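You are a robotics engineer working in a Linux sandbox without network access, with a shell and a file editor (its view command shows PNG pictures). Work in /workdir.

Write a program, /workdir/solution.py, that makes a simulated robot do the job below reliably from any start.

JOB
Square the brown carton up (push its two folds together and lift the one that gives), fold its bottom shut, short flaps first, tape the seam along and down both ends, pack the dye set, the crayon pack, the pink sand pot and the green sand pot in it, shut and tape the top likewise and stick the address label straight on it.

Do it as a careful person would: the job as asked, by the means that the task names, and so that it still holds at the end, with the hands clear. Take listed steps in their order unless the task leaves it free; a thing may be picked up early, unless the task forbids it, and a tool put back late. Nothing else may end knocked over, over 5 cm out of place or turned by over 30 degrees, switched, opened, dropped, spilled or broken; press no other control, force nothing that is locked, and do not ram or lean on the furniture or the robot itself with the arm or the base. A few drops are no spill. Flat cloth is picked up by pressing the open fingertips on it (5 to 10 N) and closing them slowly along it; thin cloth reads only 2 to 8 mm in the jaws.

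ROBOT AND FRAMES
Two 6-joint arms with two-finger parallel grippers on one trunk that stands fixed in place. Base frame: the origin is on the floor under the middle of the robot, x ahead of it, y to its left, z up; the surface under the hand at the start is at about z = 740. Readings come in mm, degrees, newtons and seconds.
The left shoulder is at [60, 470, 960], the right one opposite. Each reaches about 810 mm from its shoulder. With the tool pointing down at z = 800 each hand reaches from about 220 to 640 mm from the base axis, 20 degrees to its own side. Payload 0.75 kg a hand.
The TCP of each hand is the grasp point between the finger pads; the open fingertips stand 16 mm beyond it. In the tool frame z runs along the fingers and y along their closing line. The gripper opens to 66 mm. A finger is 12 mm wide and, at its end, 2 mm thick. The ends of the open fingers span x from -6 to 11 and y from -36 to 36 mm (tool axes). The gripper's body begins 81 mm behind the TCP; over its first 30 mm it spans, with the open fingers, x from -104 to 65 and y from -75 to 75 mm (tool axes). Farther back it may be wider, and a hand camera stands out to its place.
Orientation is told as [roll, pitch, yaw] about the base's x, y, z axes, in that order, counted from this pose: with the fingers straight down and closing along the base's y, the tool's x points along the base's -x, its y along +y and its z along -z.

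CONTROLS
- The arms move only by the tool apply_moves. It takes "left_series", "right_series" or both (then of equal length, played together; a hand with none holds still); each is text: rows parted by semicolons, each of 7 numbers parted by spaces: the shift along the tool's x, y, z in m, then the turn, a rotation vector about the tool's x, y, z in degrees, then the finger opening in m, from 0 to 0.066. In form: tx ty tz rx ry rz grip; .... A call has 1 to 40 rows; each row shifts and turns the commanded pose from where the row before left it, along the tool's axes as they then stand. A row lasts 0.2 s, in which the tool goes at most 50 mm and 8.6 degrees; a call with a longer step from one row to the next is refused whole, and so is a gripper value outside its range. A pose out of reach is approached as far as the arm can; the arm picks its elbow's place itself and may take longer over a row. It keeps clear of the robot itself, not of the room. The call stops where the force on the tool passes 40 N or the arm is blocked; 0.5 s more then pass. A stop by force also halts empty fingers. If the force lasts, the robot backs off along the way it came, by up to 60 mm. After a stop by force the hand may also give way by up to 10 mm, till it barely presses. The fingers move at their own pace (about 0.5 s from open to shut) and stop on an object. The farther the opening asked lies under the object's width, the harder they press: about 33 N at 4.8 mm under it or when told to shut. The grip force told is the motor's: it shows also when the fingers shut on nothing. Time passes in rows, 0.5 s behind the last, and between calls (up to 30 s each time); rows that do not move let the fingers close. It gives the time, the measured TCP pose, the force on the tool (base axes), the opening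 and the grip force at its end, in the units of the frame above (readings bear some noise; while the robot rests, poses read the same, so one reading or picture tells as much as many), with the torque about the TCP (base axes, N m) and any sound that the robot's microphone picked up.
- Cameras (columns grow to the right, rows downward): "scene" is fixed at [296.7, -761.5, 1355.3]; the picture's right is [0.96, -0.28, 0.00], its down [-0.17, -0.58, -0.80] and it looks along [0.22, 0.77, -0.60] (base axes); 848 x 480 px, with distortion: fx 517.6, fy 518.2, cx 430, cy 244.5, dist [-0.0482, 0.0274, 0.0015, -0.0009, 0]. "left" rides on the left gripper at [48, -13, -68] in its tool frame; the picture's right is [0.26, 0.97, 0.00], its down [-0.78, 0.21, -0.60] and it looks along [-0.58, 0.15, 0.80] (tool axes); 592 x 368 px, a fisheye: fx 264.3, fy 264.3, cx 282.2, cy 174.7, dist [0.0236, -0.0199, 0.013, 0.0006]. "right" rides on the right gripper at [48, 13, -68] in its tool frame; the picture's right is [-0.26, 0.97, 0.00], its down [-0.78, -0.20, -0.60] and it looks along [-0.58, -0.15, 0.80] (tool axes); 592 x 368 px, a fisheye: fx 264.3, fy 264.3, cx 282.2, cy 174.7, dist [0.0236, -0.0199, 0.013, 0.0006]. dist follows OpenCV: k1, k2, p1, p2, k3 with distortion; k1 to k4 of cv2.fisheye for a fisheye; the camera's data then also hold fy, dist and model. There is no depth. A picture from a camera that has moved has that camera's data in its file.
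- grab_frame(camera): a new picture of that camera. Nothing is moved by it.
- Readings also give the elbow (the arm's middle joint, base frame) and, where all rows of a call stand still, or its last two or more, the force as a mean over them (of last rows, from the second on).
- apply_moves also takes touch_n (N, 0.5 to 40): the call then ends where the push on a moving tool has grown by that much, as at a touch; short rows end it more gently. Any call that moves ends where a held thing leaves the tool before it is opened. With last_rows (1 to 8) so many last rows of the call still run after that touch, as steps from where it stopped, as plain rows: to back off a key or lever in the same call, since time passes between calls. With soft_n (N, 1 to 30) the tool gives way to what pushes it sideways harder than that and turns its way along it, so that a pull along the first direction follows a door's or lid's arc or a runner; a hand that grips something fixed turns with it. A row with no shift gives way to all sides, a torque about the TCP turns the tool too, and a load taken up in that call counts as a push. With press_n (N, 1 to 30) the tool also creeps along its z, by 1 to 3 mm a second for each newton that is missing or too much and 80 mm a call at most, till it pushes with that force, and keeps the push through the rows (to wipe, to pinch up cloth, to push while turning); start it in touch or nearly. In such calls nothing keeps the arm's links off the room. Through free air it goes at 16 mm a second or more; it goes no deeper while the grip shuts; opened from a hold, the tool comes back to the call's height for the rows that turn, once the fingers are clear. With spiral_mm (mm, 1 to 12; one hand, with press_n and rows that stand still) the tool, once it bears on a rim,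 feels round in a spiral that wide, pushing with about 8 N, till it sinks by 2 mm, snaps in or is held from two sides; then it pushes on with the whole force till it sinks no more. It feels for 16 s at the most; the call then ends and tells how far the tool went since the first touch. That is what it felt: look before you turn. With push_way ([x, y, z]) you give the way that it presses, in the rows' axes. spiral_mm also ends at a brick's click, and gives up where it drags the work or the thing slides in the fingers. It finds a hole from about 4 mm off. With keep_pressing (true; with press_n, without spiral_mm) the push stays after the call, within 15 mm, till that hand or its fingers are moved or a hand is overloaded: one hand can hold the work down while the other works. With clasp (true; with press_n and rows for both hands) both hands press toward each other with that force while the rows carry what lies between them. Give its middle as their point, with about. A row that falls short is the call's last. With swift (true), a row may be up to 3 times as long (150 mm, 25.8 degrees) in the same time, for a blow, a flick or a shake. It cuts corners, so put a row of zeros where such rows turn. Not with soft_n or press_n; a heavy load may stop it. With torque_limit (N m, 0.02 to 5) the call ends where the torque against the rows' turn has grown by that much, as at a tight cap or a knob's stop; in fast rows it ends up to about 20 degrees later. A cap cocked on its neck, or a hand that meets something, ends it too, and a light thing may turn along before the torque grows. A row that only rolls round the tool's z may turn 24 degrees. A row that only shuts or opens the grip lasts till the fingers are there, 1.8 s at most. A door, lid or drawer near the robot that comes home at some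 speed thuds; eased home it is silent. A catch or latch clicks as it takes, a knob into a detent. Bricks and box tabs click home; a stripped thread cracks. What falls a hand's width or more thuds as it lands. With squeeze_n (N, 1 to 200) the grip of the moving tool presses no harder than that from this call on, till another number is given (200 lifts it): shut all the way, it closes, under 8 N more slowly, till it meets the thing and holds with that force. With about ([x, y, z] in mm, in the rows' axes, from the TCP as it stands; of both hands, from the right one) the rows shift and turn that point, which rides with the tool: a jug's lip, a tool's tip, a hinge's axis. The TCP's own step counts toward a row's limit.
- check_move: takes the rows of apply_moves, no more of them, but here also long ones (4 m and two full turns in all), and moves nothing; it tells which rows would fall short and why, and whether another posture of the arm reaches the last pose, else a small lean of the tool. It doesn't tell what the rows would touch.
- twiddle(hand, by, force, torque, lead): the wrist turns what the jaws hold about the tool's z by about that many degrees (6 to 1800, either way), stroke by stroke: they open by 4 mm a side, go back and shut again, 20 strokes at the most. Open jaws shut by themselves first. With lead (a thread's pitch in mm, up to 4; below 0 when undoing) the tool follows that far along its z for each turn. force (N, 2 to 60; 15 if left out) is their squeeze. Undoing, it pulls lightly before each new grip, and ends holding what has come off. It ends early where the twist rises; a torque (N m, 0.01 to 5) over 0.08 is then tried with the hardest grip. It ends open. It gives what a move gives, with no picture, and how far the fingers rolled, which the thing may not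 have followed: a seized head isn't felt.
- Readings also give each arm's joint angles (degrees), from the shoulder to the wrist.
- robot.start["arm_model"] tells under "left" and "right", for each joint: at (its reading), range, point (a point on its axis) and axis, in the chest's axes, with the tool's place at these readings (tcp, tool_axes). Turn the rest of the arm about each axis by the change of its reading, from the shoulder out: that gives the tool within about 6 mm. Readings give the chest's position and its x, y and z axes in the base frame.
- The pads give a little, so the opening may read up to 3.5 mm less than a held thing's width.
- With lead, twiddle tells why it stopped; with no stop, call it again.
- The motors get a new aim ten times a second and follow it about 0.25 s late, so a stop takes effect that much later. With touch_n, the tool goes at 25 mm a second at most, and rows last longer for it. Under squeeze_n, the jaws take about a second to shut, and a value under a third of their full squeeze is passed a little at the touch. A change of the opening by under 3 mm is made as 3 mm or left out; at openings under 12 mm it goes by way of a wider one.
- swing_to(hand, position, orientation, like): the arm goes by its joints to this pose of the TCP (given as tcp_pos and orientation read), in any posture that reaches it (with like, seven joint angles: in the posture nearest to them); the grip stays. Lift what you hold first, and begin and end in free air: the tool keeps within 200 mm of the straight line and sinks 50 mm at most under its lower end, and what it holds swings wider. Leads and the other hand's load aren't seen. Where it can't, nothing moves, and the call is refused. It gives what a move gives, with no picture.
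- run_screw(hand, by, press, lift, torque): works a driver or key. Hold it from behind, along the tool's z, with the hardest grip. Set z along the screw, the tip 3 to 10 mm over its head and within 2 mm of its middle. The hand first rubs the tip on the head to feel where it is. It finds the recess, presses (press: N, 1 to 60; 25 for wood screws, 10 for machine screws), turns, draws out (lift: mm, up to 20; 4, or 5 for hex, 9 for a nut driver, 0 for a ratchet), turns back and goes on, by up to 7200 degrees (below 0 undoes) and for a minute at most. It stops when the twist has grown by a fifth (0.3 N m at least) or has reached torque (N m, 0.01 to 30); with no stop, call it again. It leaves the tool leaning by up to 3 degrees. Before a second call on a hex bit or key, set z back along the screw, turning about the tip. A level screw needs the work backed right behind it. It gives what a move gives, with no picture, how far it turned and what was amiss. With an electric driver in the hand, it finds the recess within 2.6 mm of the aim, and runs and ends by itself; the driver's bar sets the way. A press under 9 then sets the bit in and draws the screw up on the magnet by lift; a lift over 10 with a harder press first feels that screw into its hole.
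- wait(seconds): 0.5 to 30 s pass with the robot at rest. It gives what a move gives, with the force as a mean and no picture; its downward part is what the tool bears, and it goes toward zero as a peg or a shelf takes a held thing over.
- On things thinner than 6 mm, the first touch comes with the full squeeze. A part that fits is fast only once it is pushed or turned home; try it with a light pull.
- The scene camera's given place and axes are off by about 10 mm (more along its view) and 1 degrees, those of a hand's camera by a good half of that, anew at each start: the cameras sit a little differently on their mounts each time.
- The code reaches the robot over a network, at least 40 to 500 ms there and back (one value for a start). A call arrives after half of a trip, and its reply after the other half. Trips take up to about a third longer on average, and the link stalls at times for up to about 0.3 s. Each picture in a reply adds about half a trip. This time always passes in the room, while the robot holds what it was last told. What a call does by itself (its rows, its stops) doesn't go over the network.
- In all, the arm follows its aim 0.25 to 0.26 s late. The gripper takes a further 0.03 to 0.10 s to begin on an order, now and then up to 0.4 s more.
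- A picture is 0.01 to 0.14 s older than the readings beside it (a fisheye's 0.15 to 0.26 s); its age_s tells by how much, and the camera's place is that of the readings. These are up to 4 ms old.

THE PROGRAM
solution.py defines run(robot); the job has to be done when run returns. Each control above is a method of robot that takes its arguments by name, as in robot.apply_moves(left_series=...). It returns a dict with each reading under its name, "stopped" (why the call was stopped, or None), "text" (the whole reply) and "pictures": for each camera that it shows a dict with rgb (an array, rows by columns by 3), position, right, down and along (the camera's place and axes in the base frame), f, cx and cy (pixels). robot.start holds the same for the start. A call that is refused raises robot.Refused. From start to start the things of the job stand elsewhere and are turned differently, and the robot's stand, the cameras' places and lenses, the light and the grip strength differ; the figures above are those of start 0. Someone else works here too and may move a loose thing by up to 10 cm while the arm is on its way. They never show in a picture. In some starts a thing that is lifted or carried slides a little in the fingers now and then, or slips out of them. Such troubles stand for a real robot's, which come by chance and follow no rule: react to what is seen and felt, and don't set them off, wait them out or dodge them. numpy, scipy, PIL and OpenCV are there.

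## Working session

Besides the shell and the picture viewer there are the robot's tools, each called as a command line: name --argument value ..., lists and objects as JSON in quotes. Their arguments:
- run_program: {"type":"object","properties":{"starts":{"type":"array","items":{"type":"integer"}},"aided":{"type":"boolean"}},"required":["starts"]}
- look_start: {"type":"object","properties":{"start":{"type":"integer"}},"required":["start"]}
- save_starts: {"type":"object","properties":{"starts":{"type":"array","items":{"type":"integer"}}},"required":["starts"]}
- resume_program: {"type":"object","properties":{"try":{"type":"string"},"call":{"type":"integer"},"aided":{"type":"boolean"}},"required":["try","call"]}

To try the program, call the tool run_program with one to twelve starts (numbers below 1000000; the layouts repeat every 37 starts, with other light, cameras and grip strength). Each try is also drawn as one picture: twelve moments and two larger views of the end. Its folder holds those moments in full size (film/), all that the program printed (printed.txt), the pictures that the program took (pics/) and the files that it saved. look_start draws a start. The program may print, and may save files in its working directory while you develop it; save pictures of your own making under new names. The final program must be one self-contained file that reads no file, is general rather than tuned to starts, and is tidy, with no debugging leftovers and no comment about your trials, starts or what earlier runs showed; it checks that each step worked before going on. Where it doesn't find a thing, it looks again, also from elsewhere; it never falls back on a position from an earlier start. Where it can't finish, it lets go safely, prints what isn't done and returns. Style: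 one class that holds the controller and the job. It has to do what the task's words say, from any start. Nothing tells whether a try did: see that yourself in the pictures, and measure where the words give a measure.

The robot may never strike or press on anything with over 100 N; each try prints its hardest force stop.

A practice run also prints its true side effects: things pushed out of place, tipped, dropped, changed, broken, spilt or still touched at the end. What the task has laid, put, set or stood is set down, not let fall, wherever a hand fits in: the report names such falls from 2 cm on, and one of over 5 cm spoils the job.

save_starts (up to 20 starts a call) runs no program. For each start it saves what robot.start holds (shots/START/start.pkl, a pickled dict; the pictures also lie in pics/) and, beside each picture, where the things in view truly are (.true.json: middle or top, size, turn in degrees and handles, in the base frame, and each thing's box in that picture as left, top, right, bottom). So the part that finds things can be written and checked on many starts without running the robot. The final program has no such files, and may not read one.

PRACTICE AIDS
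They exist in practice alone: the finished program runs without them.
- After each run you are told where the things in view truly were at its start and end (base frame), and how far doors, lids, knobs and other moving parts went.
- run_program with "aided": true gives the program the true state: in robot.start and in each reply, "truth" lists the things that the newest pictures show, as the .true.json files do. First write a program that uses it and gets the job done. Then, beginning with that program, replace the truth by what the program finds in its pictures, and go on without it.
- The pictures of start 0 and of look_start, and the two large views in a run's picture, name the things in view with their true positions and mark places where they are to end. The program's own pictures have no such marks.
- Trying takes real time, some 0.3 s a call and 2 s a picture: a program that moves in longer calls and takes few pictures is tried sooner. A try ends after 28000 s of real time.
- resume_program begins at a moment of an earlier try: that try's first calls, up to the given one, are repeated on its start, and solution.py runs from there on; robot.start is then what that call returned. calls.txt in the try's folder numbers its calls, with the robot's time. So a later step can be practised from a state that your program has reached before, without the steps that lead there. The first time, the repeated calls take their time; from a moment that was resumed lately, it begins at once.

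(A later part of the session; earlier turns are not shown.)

```bash
cd /workdir; cat src/a_head.py src/b_geom.py src/c_init.py src/d_arm.py
```

```text
"""Makes up the carton, packs it, tapes it shut and labels it.

Lengths are in mm, angles in degrees, forces in N. A hand's pose is the place p of its fingertips and its axes R.
The carton's axes are a (along its seam, away from the left arm) and f (out of its back wall).
"""
import cv2
import numpy as np
from scipy import sparse
from scipy.spatial.transform import Rotation

X, Y, Z = np.eye(3)
O = np.zeros(3)
HANDS = ("left", "right")
MIRROR = {"left": np.array([1., -1, 1]), "right": np.ones(3)}
SHOULDER = np.array([60., -470, 960])
TIP = 16                                                   # from the TCP to the fingertips
LIMITS = np.array([[-175, -104, 2, -175, -105, -175], [175, 70, 178, 175, 126, 175.]])
STIFFNESS = np.array([72., 300, 260, 70, 90, 9])           # of the joints, N m / rad
FRICTION = np.array([.12, .1, .45, .17, .23, .22])         # how far each joint trails its aim, the shoulder by its load
SAG = np.array([0, .145, .08, .28, .21, 0])                # how far each joint gives under the arm's weight, by its load
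BENT = 30                                                  # the elbow's angle near full stretch

TABLE = 740.
LONG, WIDE = 113.5, 78.5                                   # from the carton's middle to the outside of its walls
FLAP = 74
RIM = {"bottom": 913.75, "top": 839.5}                      # height of the side that is being shut, once it is shut
GOODS = {"pink sand pot": (50, 50, 38), "green sand pot": (50, 50, 38), "dye set": (100, 50, 32), "crayon pack": (92, 52, 22)}
SIZES = {**GOODS, "flat carton": (374, 244, 13), "tape gun": (307, 125, 58), "label": (76, 114, 75)}
CELL = 5                                                   # of the grid on which things are searched for
COLOURS = {                                                # ranges of hue, saturation and brightness, the table's being 1
    "pink": [(-42, -12, .18, 1, .55, 9)], "green": [(105, 140, .2, 1, .4, 9)], "purple": [(245, 290, .16, 1, .3, 9)],
    "orange": [(13, 28.5, .25, 1, .6, 9), (13, 35, .56, 1, 1.25, 9)], "brown": [(24, 44, .28, .85, .3, 1.45)],
    "red or orange": [(-8, 14, .3, 1, .35, 9), (0, 35, .53, 1, .3, 9)],
    "white": [(0, 360, 0, .14, 1.28, 9)], "grey": [(0, 360, 0, .055, .72, 1.22)], "dark": [(0, 360, 0, 1, 0, .5)]}


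def vec(*v):
    return np.array(v, float)


def size(v):
    return float(np.linalg.norm(v))


def unit(v):
    return np.asarray(v, float) / np.linalg.norm(v, axis=-1, keepdims=True)


def sin(deg):
    return np.sin(np.radians(deg))


def cos(deg):
    return np.cos(np.radians(deg))


def wrap(deg, period=360):
    return (deg + period / 2) % period - period / 2


def turn(rotvec):
    """The matrix of a rotation vector in degrees."""
    return cv2.Rodrigues(np.radians(rotvec))[0]


def turn_of(R):
    return Rotation.from_matrix(R).as_rotvec(degrees=True)


def heading(deg):
    return vec(cos(deg), sin(deg), 0)


def bearing(v):
    return float(np.degrees(np.arctan2(v[1], v[0])))


def frame(z, x):
    """Tool axes with the fingers along z and the camera's side toward x."""
    y = unit(np.cross(z, x))
    return np.column_stack([np.cross(y, unit(z)), y, unit(z)])


def lean(way, deg, side=1):
    """Fingers down, pointing deg toward way and closing across it; the camera trails (side 1) or leads (-1)."""
    return frame(sin(deg) * way - cos(deg) * Z, -side * (cos(deg) * way + sin(deg) * Z))


def goal(p=None, R=None, grip=None, push=None):
    """A waypoint of one hand; what is left out stays as it was."""
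    return {k: v for k, v in dict(p=p, R=R, grip=grip, push=push).items() if v is not None}


def forward(hand, q):
    """Fingertips, tool axes, elbow and wrist at the joint angles q."""
    m = MIRROR[hand]
    R = turn(q[0] * Z) @ turn(q[1] * Y)
    elbow = SHOULDER + R @ vec(60, 0, 300)
    R = R @ turn(q[2] * Y)
    wrist = elbow + 300 * R[:, 2]
    R = R @ turn(q[3] * Z) @ turn(q[4] * Y) @ turn(q[5] * Z)
    return m * (wrist + (200 + TIP) * R[:, 2]), m[:, None] * R * m, m * elbow, m * wrist


def inverse(hand, p, R):
    """The joint angles for a pose, with the wrist bent down and bent up; none if it is out of reach."""
    m = MIRROR[hand]
    R = m[:, None] * R * m
    w = m * p - (200 + TIP) * R[:, 2] - SHOULDER
    upper, fore, d = np.hypot(60, 300), 300., size(w)
    if not 50 < d < upper + fore - 1.5:
        return []
    crook = np.degrees(np.arctan2(60, 300))
    q1 = bearing(w)
    q2 = np.degrees(np.arccos(w[2] / d) - np.arccos((upper ** 2 + d ** 2 - fore ** 2) / (2 * upper * d))) - crook
    q3 = np.degrees(np.arccos((d ** 2 - upper ** 2 - fore ** 2) / (2 * upper * fore))) + crook
    W = (turn(q1 * Z) @ turn((q2 + q3) * Y)).T @ R
    q4, q5, q6 = bearing(W[:, 2]), np.degrees(np.arccos(np.clip(W[2, 2], -1, 1))), bearing((-W[2, 0], W[2, 1]))
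    return [vec(q1, q2, q3, q4, q5, q6), vec(q1, q2, q3, wrap(q4 + 180), -q5, wrap(q6 + 180))]


def jacobian(hand, q, lever=O):
    """Shift (mm) of a point that rides with the hand, and turn of the tool (degrees), for a degree of each joint."""
    m = MIRROR[hand]
    p, R, elbow, wrist = forward(hand, q)
    fore = turn(q[0] * Z) @ turn((q[1] + q[2]) * Y)
    axes = vec(Z, fore[:, 1], fore[:, 1], fore[:, 2], fore @ turn(q[3] * Z) @ Y, m * R[:, 2]) * m * m[1]
    arms = p + R @ lever - vec(m * SHOULDER, m * SHOULDER, elbow, wrist, wrist, wrist)
    return np.vstack([np.radians(np.cross(axes, arms)).T, axes.T])


def spare(q):
    """How far the joints are from their nearest limit."""
    return min((q - LIMITS[0]).min(), (LIMITS[1] - q).min()) - 4


def bend_of(view, angle):
    """The factor by which a fisheye stretches an angle (radians) off its axis."""
    return 1 + sum(k * angle ** (2 * i + 2) for i, k in enumerate(view["dist"]))


def pixels(view, lines):
    """Where sight lines, in the camera's axes, lie in its picture."""
    out = np.hypot(lines[..., 0], lines[..., 1]) + 1e-9
    angle = np.arctan2(out, lines[..., 2])
    return lines[..., :2] * (view["f"] * angle * bend_of(view, np.minimum(angle, 1.3)) / out)[..., None] + (view["cx"], view["cy"])


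def sight_lines(view, points):
    flat = (points - (view["cx"], view["cy"])) / view["f"]
    angle = out = np.hypot(*flat.T) + 1e-9
    for _ in range(8):
        angle = out / bend_of(view, angle)
    return np.column_stack([flat * (np.sin(angle) / out)[:, None], np.cos(angle)])


def block(p, yaw, dims, **more):
    """A cuboid with the middle of its underside at p."""
    return dict(p=p, yaw=yaw, dims=vec(*dims), **more)


def corners(b, count=2):
    """Points of a block: its corners, or a finer grid."""
    grid = np.stack(np.meshgrid(*[np.linspace(-.5, .5, count)] * 2, (0, 1)), -1).reshape(-1, 3)
    return b["p"] + grid * b["dims"] @ turn(b["yaw"] * Z).T


def box(u0, u1, v0, v1, w0, w1):
    return vec(*[(u, v, w) for u in (u0, u1) for v in (v0, v1) for w in (w0, w1)])


def drum(u, v, radius, w0, w1):
    return vec(*[(u + radius * cos(t), v + radius * sin(t), w) for t in range(0, 360, 20) for w in (w0, w1)])


def floor_grid(height):
    return np.stack(np.broadcast_arrays(np.arange(150, 800, CELL)[:, None], np.arange(-800, 620, CELL), height), -1)


def gap(points, blocks):
    """How near the points come to the blocks."""
    nearest = np.inf
    for b in blocks:
        out = np.abs((points - b["p"]) @ turn(b["yaw"] * Z) - b["dims"] * Z / 2) - b["dims"] / 2
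        nearest = min(nearest, np.linalg.norm(np.maximum(out, 0), axis=1).min())
    return nearest


def fingers(opening):
    """Points on the outside of the fingers, in the tool's axes."""
    return vec(*[(x, side * (opening / 2 + 2 + .38 * h), -h) for h in (0, 15, 30, 50, 75)
                 for x in (-6 - .29 * h, 11 + .23 * h) for side in (-1, 1)])


BODY = np.vstack([corners(block(vec(-8, 0, -125), 0, (55, 154, 30)), 4),       # the fingers' rail
                  corners(block(vec(45, 0, -115), 0, (40, 52, 25))),           # the hand's camera
                  corners(block(vec(-74, 0, -165), 0, (77, 60, 53)), 3)])      # the bracket opposite
GUN_AXES = lean(X, 33).T                                                       # of the held tape gun, in the tool's axes
ROLLER = vec(193, -34, 20)                                                     # from the fingertips, in the gun's axes
LOOKS = {                                                                      # colour, its height, and convex parts that show it
    "pink sand pot": ("pink", 36, [drum(0, 0, 24, 0, 38)]),
    "green sand pot": ("green", 36, [drum(0, 0, 24, 0, 38)]),
    "dye set": ("purple", 30, [box(-50, 50, -25, 25, 0, 32)]),
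    "crayon pack": ("orange", 20, [box(-46, 46, -26, 26, 0, 22)]),
    "flat carton": ("brown", 10, [box(-187, 187, -122, 122, 2, 10)]),
    "tape gun": ("red or orange", 48, [drum(30, 7.5, 55, 5, 53), box(-153, -33, -27.5, -6.5, 12, 46)]),
    "label": ("white", 75, [box(-38, 38, -57, 57, 75, 75)])}
DECK = block(vec(-125, 0, 0), 0, (600, 1400, 830))


class Packer:
    """The controller and the job."""

    def __init__(self, robot):
        self.robot, self.reply, self.heard = robot, robot.start, ""
        self.error = {h: np.zeros(12) for h in HANDS}          # joint offsets, then the camera's shift and turn
        self.trim = {h: np.zeros(6) for h in HANDS}
        self.lever = {h: O for h in HANDS}                     # where a push acts, in the tool's axes
        self.state = {h: dict(grip=66.) for h in HANDS}
        self.aim, self.unsure, self.things, self.grey = {}, set(), {}, {}
        for h in HANDS:
            self.resync(h)

    # ------------------------------------------------------------------ arms

    def call(self, name, **args):
        reply = getattr(self.robot, name)(**args)
        if "left_tcp_pos" in reply:
            self.reply = reply
        self.heard += str(reply.get("heard", ""))
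        return reply

    def read_joints(self, hand):
        return np.delete(vec(*self.reply[hand + "_joint angles"]), 2)

    def pose(self, hand):
        """Where the hand truly is, as far as the calibration knows."""
        return forward(hand, self.read_joints(hand) + self.error[hand][:6])[:2]

    def opening(self, hand):
        return self.reply[hand + "_grip_width"]

    def force(self, hand):
        return vec(*self.reply[hand + "_wrist_force"])

    def want(self, hand):
        return self.state[hand]["p"]

    def lack(self, hand):
        return size(self.pose(hand)[0] - self.want(hand))

    def resync(self, hand):
        """After a stop the arm's aim is only roughly known: it holds the hand where it stands."""
        q = self.read_joints(hand) + self.error[hand][:6]
        self.state[hand].update(zip("pR", forward(hand, q)), q=q, push=O, way=np.zeros(6))
        self.trim[hand] = np.zeros(6)
        self.aim[hand] = self.aim_for(hand, self.state[hand])
        self.unsure.add(hand)

    def take_aim(self, hand):
        """In free air, tells the arm outright the aim that it is thought to have."""
        p, R = self.aim[hand]
        angles = Rotation.from_matrix(R * vec(-1, 1, -1)).as_euler("xyz", degrees=True)
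        self.call("swing_to", hand=hand, position=p.tolist(), orientation=angles.tolist(), like=self.reply[hand + "_joint angles"])
        self.unsure.discard(hand)

    def solve(self, hand, p, R, near=None, bend=0):
        """Joint angles within the limits for a pose, nearest to near; bend picks the wrist's side. None if there are none."""
        near = self.state[hand]["q"] if near is None else near
        found = [q for q in inverse(hand, p, R) if spare(q) > 0 and q[4] * bend >= 0]
        return min(found, key=lambda q: np.abs(q - near)[3:].sum(), default=None)

    def follow(self, hand, p, R, near):
        """Joint angles for a pose that the arm comes to smoothly from near."""
        found = [near + wrap(q - near) for q in inverse(hand, p, R)]
        return min(found, key=lambda q: np.abs(q - near)[3:].sum(), default=None)

    def line(self, hand, a, b, rows):
        """Joint angles along the straight way from state a to state b; the wrist rolls the way that its limits allow."""
        D = a["R"].T @ b["R"]
        axis = np.cross(Z, D[:, 2])
        swing = unit(axis) * np.degrees(np.arctan2(size(axis), D[2, 2])) if size(axis) > 1e-8 else O
        short = turn_of(turn(-swing) @ D)[2]
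        for roll in (short, short - np.copysign(360, short))[:1 + (abs(short) > 60)]:
            path = [a["q"]]
            for t in np.arange(1, rows + 1) / rows:
                q = self.follow(hand, a["p"] + (b["p"] - a["p"]) * t, a["R"] @ turn(swing * t) @ turn(roll * t * Z), path[-1])
                if q is None or spare(q) < -2:
                    break
                path.append(q)
            else:
                return path
        return self.arc(hand, a, b, rows, 0)

    def steady(self, path):
        """Whether the wrist keeps away from its straight posture, where its joints would whirl."""
        return min(abs(q[4]) for q in path) > 10

    def arc(self, hand, a, b, rows, bend):
        """Joint angles along a way on which the wrist's joints turn evenly and the working point goes straight."""
        q = self.solve(hand, b["p"], b["R"], a["q"], bend)
        if q is None:
            raise RuntimeError(f"the {hand} hand can't reach {np.round(b['p'])}")
        path, lever = np.linspace(a["q"], q, rows + 1), self.lever[hand]
        for q, point in zip(path[1:-1], np.linspace(a["p"] + a["R"] @ lever, b["p"] + b["R"] @ lever, rows + 1)[1:]):
            for _ in range(6):
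                p, R = forward(hand, q)[:2]
                J = jacobian(hand, q, lever)[:3, :3]
                q[:3] += np.linalg.solve(J.T @ J + np.eye(3), J.T @ (point - p - R @ lever))
                q[2] = max(q[2], min(a["q"][2], path[-1][2], BENT))
        return list(path)

    def plan(self, paths, step=35., spin=7., fly=None):
        """The states of the hands row by row. With fly (the wrist's bend, or 0) the arms go by their joints."""
        paths = {h: p if isinstance(p, list) else [p] for h, p in paths.items()}
        states = {h: [self.state[h]] for h in paths}
        for i in range(max(map(len, paths.values()))):
            ends = {h: (states[h][-1], {**states[h][-1], **(p[i] if i < len(p) else {})}) for h, p in paths.items()}

            straight = {h: fly is None and self.steady(self.line(h, *ends[h], 8)) for h in paths}

            def route(h, n):
                return self.line(h, *ends[h], n) if straight[h] else self.arc(h, *ends[h], n, fly or 0)

            rows = 1
            for h, (a, b) in ends.items():
                qs = route(h, 8)
                poses = [forward(h, q)[:2] for q in qs]
                rows = max(rows, size(b["push"] - a["push"]) / 5, np.abs(np.diff(qs, axis=0)).max() * 8 / (2 * spin),
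                           *(8 * max(size(p1 - p0) / step, size(turn_of(R0.T @ R1)) / spin)
                             for (p0, R0), (p1, R1) in zip(poses, poses[1:])))
            rows = int(np.ceil(rows - 1e-3))
            for h, (a, b) in ends.items():
                for k, q in enumerate(route(h, rows)[1:], 1):
                    last = states[h][-1]
                    states[h].append(dict(zip("pR", forward(h, q)), q=q, grip=b["grip"],
                                          push=a["push"] + (b["push"] - a["push"]) * k / rows,
                                          way=np.clip(last["way"] + (q - last["q"]) / .12, -1, 1)))
        return {h: s[1:] for h, s in states.items()}

    def aim_for(self, hand, state):
        """The aim that brings the soft, offset joints to a state and makes the hand push as it says."""
        load = jacobian(hand, state["q"], -130 * Z)[2]
        q = state["q"] - self.error[hand][:6] + self.trim[hand] + SAG * load + state["way"] * FRICTION * vec(1, abs(load[1]), 1, 1, 1, 1)
        if state["push"].any():
            torque = np.degrees(jacobian(hand, state["q"], self.lever[hand])[:3].T @ state["push"])
            q = q + np.degrees(torque / 1000 / STIFFNESS)
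        p, R = forward(hand, q)[:2]
        return p - TIP * R[:, 2], R

    def move(self, left=None, right=None, step=35., spin=7., fly=None, hold=0, **options):
        """Takes the hands through their waypoints. Tells whether a touch ended the move; any other stop is an error."""
        states = self.plan({h: p for h, p in zip(HANDS, (left, right)) if p is not None}, step, spin, fly)
        rows, last = [], dict(self.aim)
        for now in zip(*(s + s[-1:] * hold for s in states.values())):
            now = dict(zip(states, now))
            aims = {h: self.aim_for(h, s) for h, s in now.items()}
            steps = {h: (p - last[h][0], turn_of(last[h][1].T @ R)) for h, (p, R) in aims.items()}
            parts = 1 + int(max(max(size(d) / 49, size(r) / 8.4) for d, r in steps.values()))
            for t in np.arange(1, parts + 1) / parts:
                rows.append({h: (last[h][0] + d * t, last[h][1] @ turn(r * t), now[h]) for h, (d, r) in steps.items()})
            last.update(aims)
        for first in range(0, len(rows), 40):
            series = {}
            for h in states:
                text = []
                for p, R, self.state[h] in (row[h] for row in rows[first:first + 40]):
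                    p0, R0 = self.aim[h]
                    numbers = (*R0.T @ (p - p0) / 1000, *turn_of(R0.T @ R), self.state[h]["grip"] / 1000)
                    text.append(" ".join(f"{v:.6f}" for v in numbers))
                    self.aim[h] = p, R
                series[h + "_series"] = ";".join(text)
            reply = self.call("apply_moves", **series, **options)
            short = [k for k in reply if "out of reach" in k]
            if reply["stopped"] or short:
                for h in states:
                    self.resync(h)
                if short or "touch_n" not in options:
                    raise RuntimeError(f"an arm was stopped: {reply['stopped'] or short[0]}")
                return True
        return False

    def go(self, hand, *path, **options):
        return self.move(**{hand: list(path)}, **options)

    def wait_for(self, done, seconds):
        for _ in range(int(seconds / 1.5)):
            if done():
                break
            self.call("wait", seconds=1.2)
        return done()

    def settle(self, *hands, tolerance=1.5):
        """Takes up what the hands, in free air, still lack of their places."""
        weight = vec(1, 1, 1, 3, 3, 3)
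        for _ in range(3):
            off = [h for h in hands if self.lack(h) > tolerance]
            if not off:
                break
            for h in off:
                (p, R), state = self.pose(h), self.state[h]
                J = jacobian(h, state["q"]) * weight[:, None]
                lack = np.linalg.solve(J.T @ J + np.eye(6), J.T @ (np.r_[state["p"] - p, turn_of(state["R"] @ R.T)] * weight))
                big = np.abs(lack) > .08
                self.trim[h] = np.clip(self.trim[h] + lack * big, -1.5, 1.5)
                state["way"] = np.where(big, np.sign(lack), state["way"])
            self.move(**{h: goal() for h in off}, hold=1)
            tolerance += .7

    def reaches(self, hand, p, R, bend=0):
        """Whether the hand gets to a pose with its elbow still bent and its wrist off the robot's deck."""
        q = self.solve(hand, p, R, bend=bend)
        if q is None or q[2] < BENT:
            return False
        wrist = forward(hand, q)[3]
        return gap(p + BODY @ R.T, [DECK]) > 18 and (wrist[0] > 215 or wrist[2] > 885)

    def fly(self, left=None, right=None, over=None, bend=1, **options):
        """Takes hands far through free air: up to the height over, across, and down to their goals."""
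        goals = {h: g for h, g in zip(HANDS, (left, right)) if g is not None}
        path = {h: [g] for h, g in goals.items()}
        if over:
            for h, g in goals.items():
                self.trim[h] = np.zeros(6)
                path[h] = [self.raised(h, self.state[h], over), self.raised(h, g, over), g]
            self.move(**{h: goal(p[0]["p"], p[0]["R"], push=O) for h, p in path.items()}, fly=0)
            path = {h: p[1:] for h, p in path.items()}
            for h in sorted(self.unsure & set(goals)):
                self.take_aim(h)
        self.move(**path, fly=bend, **options)

    def raised(self, hand, pose, height):
        """A pose lifted to a height, and drawn toward the shoulder as far as the arm needs."""
        p = vec(*pose["p"][:2], max(pose["p"][2], height))
        wrist = p - (200 + TIP) * pose["R"][:, 2] - MIRROR[hand] * SHOULDER
        excess = size(wrist[:2]) - np.sqrt(597 ** 2 - wrist[2] ** 2)
        if excess > 0 and p[2] > pose["p"][2]:
            p[:2] -= unit(wrist[:2]) * excess
        return {**pose, "p": p}
```

```bash
cd /workdir; cat src/e_sight.py src/f_find.py src/g_carton.py
```

```text
    # ------------------------------------------------------------------ cameras

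    def look(self, hand):
        """Takes a picture with a resting hand's camera."""
        picture = self.call("grab_frame", camera=hand)["pictures"][hand]
        q = self.read_joints(hand)
        p, R = forward(hand, q)[:2]
        axes = np.column_stack([picture[k] for k in ("right", "down", "along")])
        return dict(picture, hand=hand, q=q, opening=self.opening(hand), mount=(R.T @ (picture["position"] - p), R.T @ axes))

    def camera(self, view):
        """The calibrated place and axes of the camera that took a picture."""
        error = self.error[view["hand"]]
        p, R = forward(view["hand"], view["q"] + error[:6] + view.get("play", 0))[:2]
        return p + R @ (view["mount"][0] + error[6:9]), R @ turn(error[9:]) @ view["mount"][1]

    def facing(self, p, target, side):
        """A waypoint at p from which the camera, on the side with that bearing, sees target between the open fingers."""
        return goal(p, frame(target - p, heading(side)) @ turn(18 * Y), 66)

    def survey(self):
        """Circles both hands over the table and photographs it from many postures."""
        views = []
        for k, side in enumerate((50, -30, 20, -70, -10, 40, -55, 70)):
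            out = vec(70 * cos(45 * k), 140 * sin(45 * k), 90 * (k % 2))
            self.fly(self.facing(vec(360, 200, 945) + out, vec(450, 110 + out[1] / 2, TABLE), 180 + side),
                     self.facing(vec(360, -300, 945) + out, vec(450, -280 + out[1] / 2, TABLE), 180 - side),
                     over=None if k else 1000, hold=2)
            views += map(self.look, HANDS)
        return views

    def matches(self, views):
        """The sight lines, in the cameras' axes, of the spots that two pictures have in common, and those pictures' numbers."""
        sift, spots, found = cv2.SIFT_create(1200, contrastThreshold=.02), [], []
        for view in views:
            grey = cv2.cvtColor(view["rgb"], cv2.COLOR_RGB2GRAY)
            lit = cv2.blur(grey, (9, 9)) > .4 * np.percentile(grey, 75)
            points, marks = sift.detectAndCompute(grey, cv2.erode(np.uint8(lit), np.ones((5, 5))))
            lines = sight_lines(view, vec(*[k.pt for k in points]) - .25)
            origin, axes = self.camera(view)
            spots.append((origin, lines, lines @ axes.T, np.sqrt(marks / marks.sum(1, keepdims=True))))
        for i, (origin_i, own_i, lines_i, marks_i) in enumerate(spots):
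            for j, (origin_j, own_j, lines_j, marks_j) in enumerate(spots[:i]):
                base = unit(origin_j - origin_i)
                possible = (abs(unit(np.cross(lines_i, base)) @ lines_j.T) < .2) & ((lines_i @ base)[:, None] > lines_j @ base - .1)
                unlike = np.sqrt(np.maximum(2 - 2 * possible * (marks_i @ marks_j.T), 0))
                best, (first, second) = unlike.argmin(1), np.partition(unlike, 1, axis=1)[:, :2].T
                good = (first < np.minimum(.72 * second, .45)) & (unlike.argmin(0)[best] == np.arange(len(best)))
                found.append((own_i[good], own_j[best[good]], np.tile([i, j], (good.sum(), 1))))
        return [np.vstack(column) for column in zip(*found)]

    def calibrate(self, views):
        """Finds the joints' offsets and the cameras' mounts with which the sight lines of all pictures meet."""
        def miss(a, b, base):
            na, nb = np.cross(base, a), np.cross(base, b)
            return views[0]["f"] * (na * b).sum(1) / np.sqrt((na ** 2 + nb ** 2).sum(1))

        own_a, own_b, pairs = self.matches(views)
        n, e = len(views), 1e-4
        x, effect = np.zeros(24 + 6 * n), np.zeros((6 * n, 24 + 6 * n))
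        prior = 1 / np.r_[[1.5, 1, 1, 2.5, 2.5, 2.5, 5, 5, 5, .5, .5, .5] * 2, [.2] * 6 * n] ** 2
        for i, view in enumerate(views):
            rows, k = slice(6 * i, 6 * i + 6), 12 * HANDS.index(view["hand"])
            effect[rows, k:k + 6] = effect[rows, 24 + 6 * i:30 + 6 * i] = jacobian(view["hand"], view["q"], view["mount"][0])
            effect[rows, k + 6:k + 12] = np.kron(np.eye(2), forward(view["hand"], view["q"])[1])
        cells = np.repeat(np.arange(len(pairs)), 12), (6 * pairs[:, :, None] + np.arange(6)).ravel()
        for scale in (20, 15, 10, 7, 5, 4, 3, 2, 1.5, 1, 1, 1, 1, 1):
            origins, axes = (np.array(v)[pairs] for v in zip(*map(self.camera, views)))
            a, b = np.einsum("nij,nj->ni", axes[:, 0], own_a), np.einsum("nij,nj->ni", axes[:, 1], own_b)
            base = origins[:, 1] - origins[:, 0]
            off = miss(a, b, base)
            shift, turn_a, turn_b = (np.column_stack([(miss(*nudged(e * d)) - off) / e for d in np.eye(3)]) for nudged in (
                lambda d: (a, b, base + d), lambda d: (a @ turn(d).T, b, base), lambda d: (a, b @ turn(d).T, base)))
            weight = 1 / (1 + (off / scale) ** 2) / scale
            J = sparse.csr_matrix(((np.hstack([-shift, turn_a, shift, turn_b]) * weight[:, None]).ravel(), cells), (len(off), 6 * n))
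            x -= np.linalg.solve(effect.T @ (J.T @ J @ effect) + np.diag(prior), effect.T @ (J.T @ (weight * off)) + prior * x)
            self.error = dict(zip(HANDS, x[:24].reshape(2, 12).copy()))
            for view, play in zip(views, x[24:].reshape(n, 6).copy()):
                view["play"] = play
        for hand in HANDS:
            self.resync(hand)
        self.check(np.mean(abs(off) < 1.5) > .5, "the pictures of the table don't agree")

    # ------------------------------------------------------------------ finding things

    def balance(self, views):
        """Takes the table's grey as the measure of each camera's colours."""
        for hand in HANDS:
            seen = np.vstack([self.sample(v, v["rgb"], floor_grid(TABLE)[30:75, 40:220]).reshape(-1, 3) for v in views if v["hand"] == hand])
            top = seen.max(1)
            self.grey[hand] = np.median(seen[(top > .6 * np.percentile(top, 75)) & (np.ptp(seen, axis=1) < .22 * top)], axis=0)

    def sample(self, view, image, points):
        origin, axes = self.camera(view)
        return cv2.remap(image, np.float32(pixels(view, (points - origin) @ axes)), None, cv2.INTER_LINEAR)

    def evidence(self, view, colour):
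        """A picture of 1 where it shows the colour, of -1 where it shows another, and of 0 where it tells nothing."""
        rgb = cv2.GaussianBlur(np.float32(view["rgb"] / self.grey[view["hand"]]), (3, 3), .7)
        hue, strength, light = cv2.split(cv2.cvtColor(rgb, cv2.COLOR_RGB2HSV))

        def shows(name):
            return np.any([((hue - h0) % 360 <= h1 - h0) & (s0 <= strength) & (strength <= s1) & (v0 <= light) & (light <= v1)
                           for h0, h1, s0, s1, v0, v1 in COLOURS[name]], axis=0)

        own = cv2.morphologyEx(np.uint8(shows(colour)), cv2.MORPH_CLOSE, np.ones((3, 3)))
        return np.float32(np.where(own, 1, np.where(shows("dark") | shows("white"), 0, -1)))

    def plan_view(self, views, colour, height):
        """What the pictures tell of a colour at each place over the table."""
        layers = np.array([self.sample(v, self.evidence(v, colour), floor_grid(height)) for v in views])
        return layers.sum(0) / (abs(layers).sum(0) + .5)

    def fit(self, views, colour, shape, guess, steps):
        """Varies the numbers of a shape, a list of convex parts, till its outline covers the colour best in all pictures.

        Gives the numbers and the share, from -1 to 1, by which the pictures agree inside that outline.
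        """
        points, sights = np.vstack(shape(*guess)), []
        middle, radius = (points.min(0) + points.max(0)) / 2, size(np.ptp(points, axis=0)) / 2 + 30
        for view in views:
            origin, axes = self.camera(view)
            axes, half = frame(middle - origin, axes[:, 0]), np.tan(np.arcsin(min(radius / size(middle - origin), .88)))
            lines = np.stack(np.broadcast_arrays(*np.meshgrid(*[np.linspace(-half, half, 201)] * 2), 1), -1)
            sights.append((origin, axes, half, self.sample(view, self.evidence(view, colour), origin + lines @ axes.T)))

        def covered(numbers):
            parts, inside = shape(*numbers), []
            for origin, axes, half, seen in sights:
                mask = np.zeros((201, 201), np.uint8)
                for part in parts:
                    P = (part - origin) @ axes
                    cv2.fillConvexPoly(mask, cv2.convexHull(np.int32(1600 * (P[:, :2] / np.maximum(P[:, 2:], 5) / half + 1))), 1, shift=4)
                inside.append(seen[mask > 0])
            return np.concatenate(inside)

        best, score = vec(*guess), covered(guess).sum()
        moves = np.diag(steps)[np.nonzero(steps)]
        for scale in (4, 2, 1, .5, .25):
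            for _ in range(12):
                before = score
                for move in np.vstack([moves, -moves]) * scale:
                    tried = covered(best + move).sum()
                    if tried > score:
                        best, score = best + move, tried
                if score == before:
                    break
        inside = covered(best)
        return best, score / (abs(inside).sum() + .1 * len(inside) / len(views) + 1)

    def locate(self, views, name):
        """Searches the whole table for a thing. Gives it as a block, or None."""
        colour, height, parts = LOOKS[name]

        def shape(x, y, yaw):
            return [vec(x, y, TABLE) + part @ turn(yaw * Z).T for part in parts]

        seen, tries = self.plan_view(views, colour, TABLE + height), []
        for yaw in range(0, 360, 10):
            mask = np.zeros((101, 101), np.float32)
            for part in shape(0, 0, yaw):
                cv2.fillConvexPoly(mask, cv2.convexHull(np.int32(part[:, 1::-1] / CELL + 50.5)), 1)
            match = cv2.filter2D(seen, -1, 1.7 * mask - .7 * cv2.dilate(mask, np.ones((7, 7))), borderType=cv2.BORDER_CONSTANT)
            tries.append((match.max(), *floor_grid(0).reshape(-1, 3)[match.argmax(), :2], yaw))
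        (x, y, yaw), share = self.fit(views, colour, shape, max(tries)[1:], (2, 2, 0 if "pot" in name else 2))
        return block(vec(x, y, TABLE), wrap(yaw), SIZES[name], share=share) if share > .45 else None

    def table_edges(self, views):
        """The x of the table's front edge and the y of its left edge."""
        seen, grid = self.plan_view(views, "grey", TABLE), floor_grid(TABLE)
        front = np.cumsum(np.percentile(seen[:, 100:210], 70, axis=1)[:60]).argmin()
        left = 200 + np.cumsum(np.percentile(seen[front + 4:front + 50], 70, axis=0)[200:]).argmax()
        return grid[front, left, :2]

    # ------------------------------------------------------------------ the carton

    def set_carton(self, middle, yaw):
        self.middle, self.yaw = vec(*middle[:2], 0), yaw
        self.a, self.f = heading(yaw), heading(yaw + 90)

    def spot(self, u, v, z):
        return self.middle + u * self.a + v * self.f + z * Z

    def square_up(self):
        """Pushes the two folds together, lifts the right one and holds the walls upright till their creases have set."""
        a, near, far = self.a, self.spot(-110, 0, TABLE), self.spot(260, 0, TABLE)
        self.fly(goal(near - 10 * a + 55 * Z, lean(a, 30), 66), goal(far + 12 * a + 55 * Z, lean(-a, 42), 66), over=880)
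        self.move(goal(near - 8 * a + 16 * Z), goal(far + 10 * a + 18 * Z), step=12)
        self.settle(*HANDS, tolerance=2.5)
        self.move(goal(near - 7 * a + Z), goal(far + 9 * a + 2 * Z), step=4)
        near[2], far[2] = self.pose("left")[0][2], self.pose("right")[0][2]
        self.check(max(near[2], far[2]) < TABLE + 9, "the fingers aren't on the table beside the folds")
        self.state["right"]["way"] = np.zeros(6)
        self.move([goal(near - 4 * a, push=-10 * Z), goal(push=8 * a - 10 * Z), goal(push=14 * a - 10 * Z)],
                  [goal(far + Z / 2), goal(push=-10 * a), goal(push=-20 * a)], step=4)

        def fold(angle, **more):
            return goal(far + 150 * ((cos(angle) - 1) * a + sin(angle) * Z) - 3 * a - 7 * Z, **more)

        self.go("right", fold(12), step=4)
        self.move([goal(push=12 * a - 10 * Z), goal(push=8 * a - 8 * Z)], [fold(20, push=-13 * a), fold(30, push=-8 * a)], step=8)
        self.move(goal(push=6 * a - 3 * Z), [fold(40, push=-6 * a - 2 * Z), fold(50, push=-5 * a - 2 * Z)], step=10)
        self.go("left", goal(near + 2 * a + 11 * Z, lean(a, 52), push=4 * a), spin=4)
        self.move(goal(near - 6 * a + 11 * Z), [fold(t) for t in np.linspace(58, 95, 5)], step=12)
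        self.call("wait", seconds=10)
        self.go("right", *[fold(t, push=O) for t in np.linspace(87, 30, 6)], goal(fold(30)["p"] + 30 * a), step=15)
        self.move([goal(near - 20 * a + 40 * Z, push=O), goal(near - 50 * a + 200 * Z, lean(a, 30))],
                  [goal(), goal(fold(30)["p"] + 50 * a + 150 * Z)])

    def stand_up(self, middle, yaw):
        """Takes the open carton by its back bottom flap and stands it, bottom up, with its back wall where that will stay."""
        a, f, height = self.a, self.f, 5 + 150 * sin(self.slant)
        edge = self.spot(150 * cos(self.slant) - 50, -124, TABLE + height)

        def pitched(deg, swing=0):
            return turn(swing * Z) @ frame(cos(deg) * f - sin(deg) * Z, a) @ turn(-26 * Y)

        self.fly(right=goal(edge + 7 * f + 80 * Z, pitched(35), 66), over=edge[2] + 110)
        self.go("right", goal(edge + 7 * f + 14 * Z), goal(edge + 28 * f), step=14)
        start = edge + 34 * f + 26 * Z
        self.go("right", goal(start, grip=0), step=8, hold=2)
        self.check(1 < self.opening("right") < 8, "the flap of the open carton isn't in the fingers")
        swing = yaw - self.yaw
        self.set_carton(middle, yaw)
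        end, path = self.spot(-50, WIDE - 2, 0), []
        for t in np.linspace(.13, 1, 6):
            tip = 90 * t ** .7
            p = start + (end - start) * t
            p[2] = TABLE + 222 * sin(tip) + (start[2] - TABLE) * cos(tip) + 4
            path.append(goal(p, pitched(35 + 55 * t, swing * t)))
        self.go("right", *path, goal(end + 960 * Z), step=15, spin=4)
        self.go("right", goal(grip=40), hold=1)
        self.go("right", goal(self.spot(10, WIDE - 2, 1018), lean(-self.a, 38)))

    def pinch(self, hand, u, v, rim, tilt, grip=50):
        """Holds a standing long flap, leaning to the hand's own side."""
        R = lean(self.a if hand == "left" else -self.a, tilt)
        p = self.spot(u, v * (WIDE - 2), rim + 45)
        self.fly(**{hand: goal(p + 60 * Z, R, grip)}, over=rim + 105)
        self.go(hand, goal(p), step=20)
        self.go(hand, goal(grip=0), hold=1)
        self.check(1 < self.opening(hand) < 8, "a long flap isn't in the fingers")

    def unpinch(self, hand):
        self.go(hand, goal(grip=40, push=O), hold=1)
        self.go(hand, goal(self.want(hand) + 55 * Z))

    def on_flap(self, end, rim, angle, along=44, off=5, push=0):
        """A waypoint off the outside of the short flap at the left (-1) or right end, folded by an angle."""
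        outside = cos(angle) * end * self.a + sin(angle) * Z
        p = self.spot(end * (110 - along * sin(angle)), 30, rim - 7 + along * cos(angle))
        return goal(p + off * outside, push=-push * outside)

    def lock_square(self, shift):
        """Carries the slanting walls against two fingers, which square them, and folds the first flap between the long ones."""
        rim = RIM["bottom"]
        self.pinch("right", 20, 1, rim, 30, 32)
        self.set_carton(self.middle - shift * self.a, self.yaw)
        self.fly(goal(self.on_flap(-1, rim, 0, 105, 36)["p"], lean(self.a, 50), 48), over=rim + 105)
        self.go("left", self.on_flap(-1, rim, 0, 58, 30), step=20)
        self.move(self.on_flap(-1, rim, 0, 58, 10), goal(self.want("right") - shift * self.a), step=8)
        self.go("left", *[self.on_flap(-1, rim, t, 58 - t / 8) for t in (0, 25, 50, 75, 95)], step=8)
        self.call("wait", seconds=4)
        self.go("left", self.on_flap(-1, rim, 55, 52, 12), self.on_flap(-1, rim, 10, 110), step=20)

    def fold_short(self, hand, rim):
        """Folds the short flap on the hand's side well past level and holds it there till its crease has set."""
        end = -1 if hand == "left" else 1
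        R = lean(self.f, 10)
        self.fly(**{hand: goal(self.on_flap(end, rim, 0, 105, 36)["p"], R, 0)}, over=rim + 105)
        self.go(hand, self.on_flap(end, rim, 0, 58, 36), step=20)
        self.go(hand, *[self.on_flap(end, rim, t, max(44, 58 - t / 7), push=t / 30) for t in (0, 25, 55, 85, 115, 140, 158)], step=8)
        self.call("wait", seconds=9)
        self.check(self.lack(hand) < 12, "a short flap doesn't fold")
        self.go(hand, self.on_flap(end, rim, 130), self.on_flap(end, rim, 100), self.on_flap(end, rim, 60, 50, 15),
                self.on_flap(end, rim, 20, 110), step=20)

    def fold_long(self, rim):
        """Folds both long flaps, each against the other hand's hold, and leaves the left hand pressing across the seam."""
        a, f = self.a, self.f
        sweep = ((0, 54, 3), (22, 50, 5), (38, 36, 3), (45, 18, 1), (46, 3, 0))
        self.pinch("right", -15, -1, rim, 38)
        self.go("right", goal(push=2 * f - 6 * Z))
        back = self.spot(-80, 77, rim - 2)
        self.fly(goal(back + 35 * f + 105 * Z, lean(a, 48), 0), over=rim + 105)
        self.go("left", goal(back + 32 * f + 55 * Z), step=20)
        self.go("left", *[goal(back - d * f + z * Z, push=-n * f - (5 - n) * Z) for d, z, n in sweep], step=8)
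        self.wait_for(lambda: self.lack("left") < 20, 9)
        self.check(self.lack("left") < 20, "the back flap doesn't fold")
        self.go("left", goal(back - 40 * f + 2 * Z, lean(a, 24)), goal(push=-18 * Z))
        self.unpinch("right")
        front = self.spot(-15, -77, rim - 2)
        self.go("right", goal(front - 35 * f + 98 * Z, grip=0), goal(front - 30 * f + 55 * Z), step=20)
        self.move([goal(push=-18 * Z - .6 * n * f) for _, _, n in sweep],
                  [goal(front + d * f + z * Z, push=n * f - (5 - n) * Z) for d, z, n in sweep], step=8)
        self.go("right", goal(push=-10 * Z))
        self.call("wait", seconds=6)
        self.check(self.lack("right") < 20, "the front flap doesn't fold")
        self.go("right", goal(self.want("right") + 60 * Z, push=O), goal(self.spot(60, -150, rim + 150)))
        self.go("left", goal(self.want("left") + 65 * Z, push=O), step=15)

    def hold_shut(self, rim):
        """Presses both long flaps down with the left hand's open fingers, one on each side of the seam."""
        p = self.spot(-80, 0, rim)
        self.fly(goal(p + 68 * Z, lean(self.a, 24), 66), over=rim + 60)
        self.settle("left")
        self.go("left", goal(p + 2 * Z, push=-8 * Z), goal(push=-16 * Z), step=10)
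        self.check(abs(self.pose("left")[0][2] - rim) < 12, "the long flaps aren't down")

    def shut(self, side):
        """Folds one side of the carton shut, short flaps first."""
        rim = RIM[side]
        self.pinch("left", -70, 1, rim, 45)
        if self.opening("right") < 8:
            self.unpinch("right")
        self.fold_short("right", rim)
        self.pinch("right", 62, 1, rim, 38)
        self.unpinch("left")
        self.fold_short("left", rim)
        self.unpinch("right")
        self.fold_long(rim)
```

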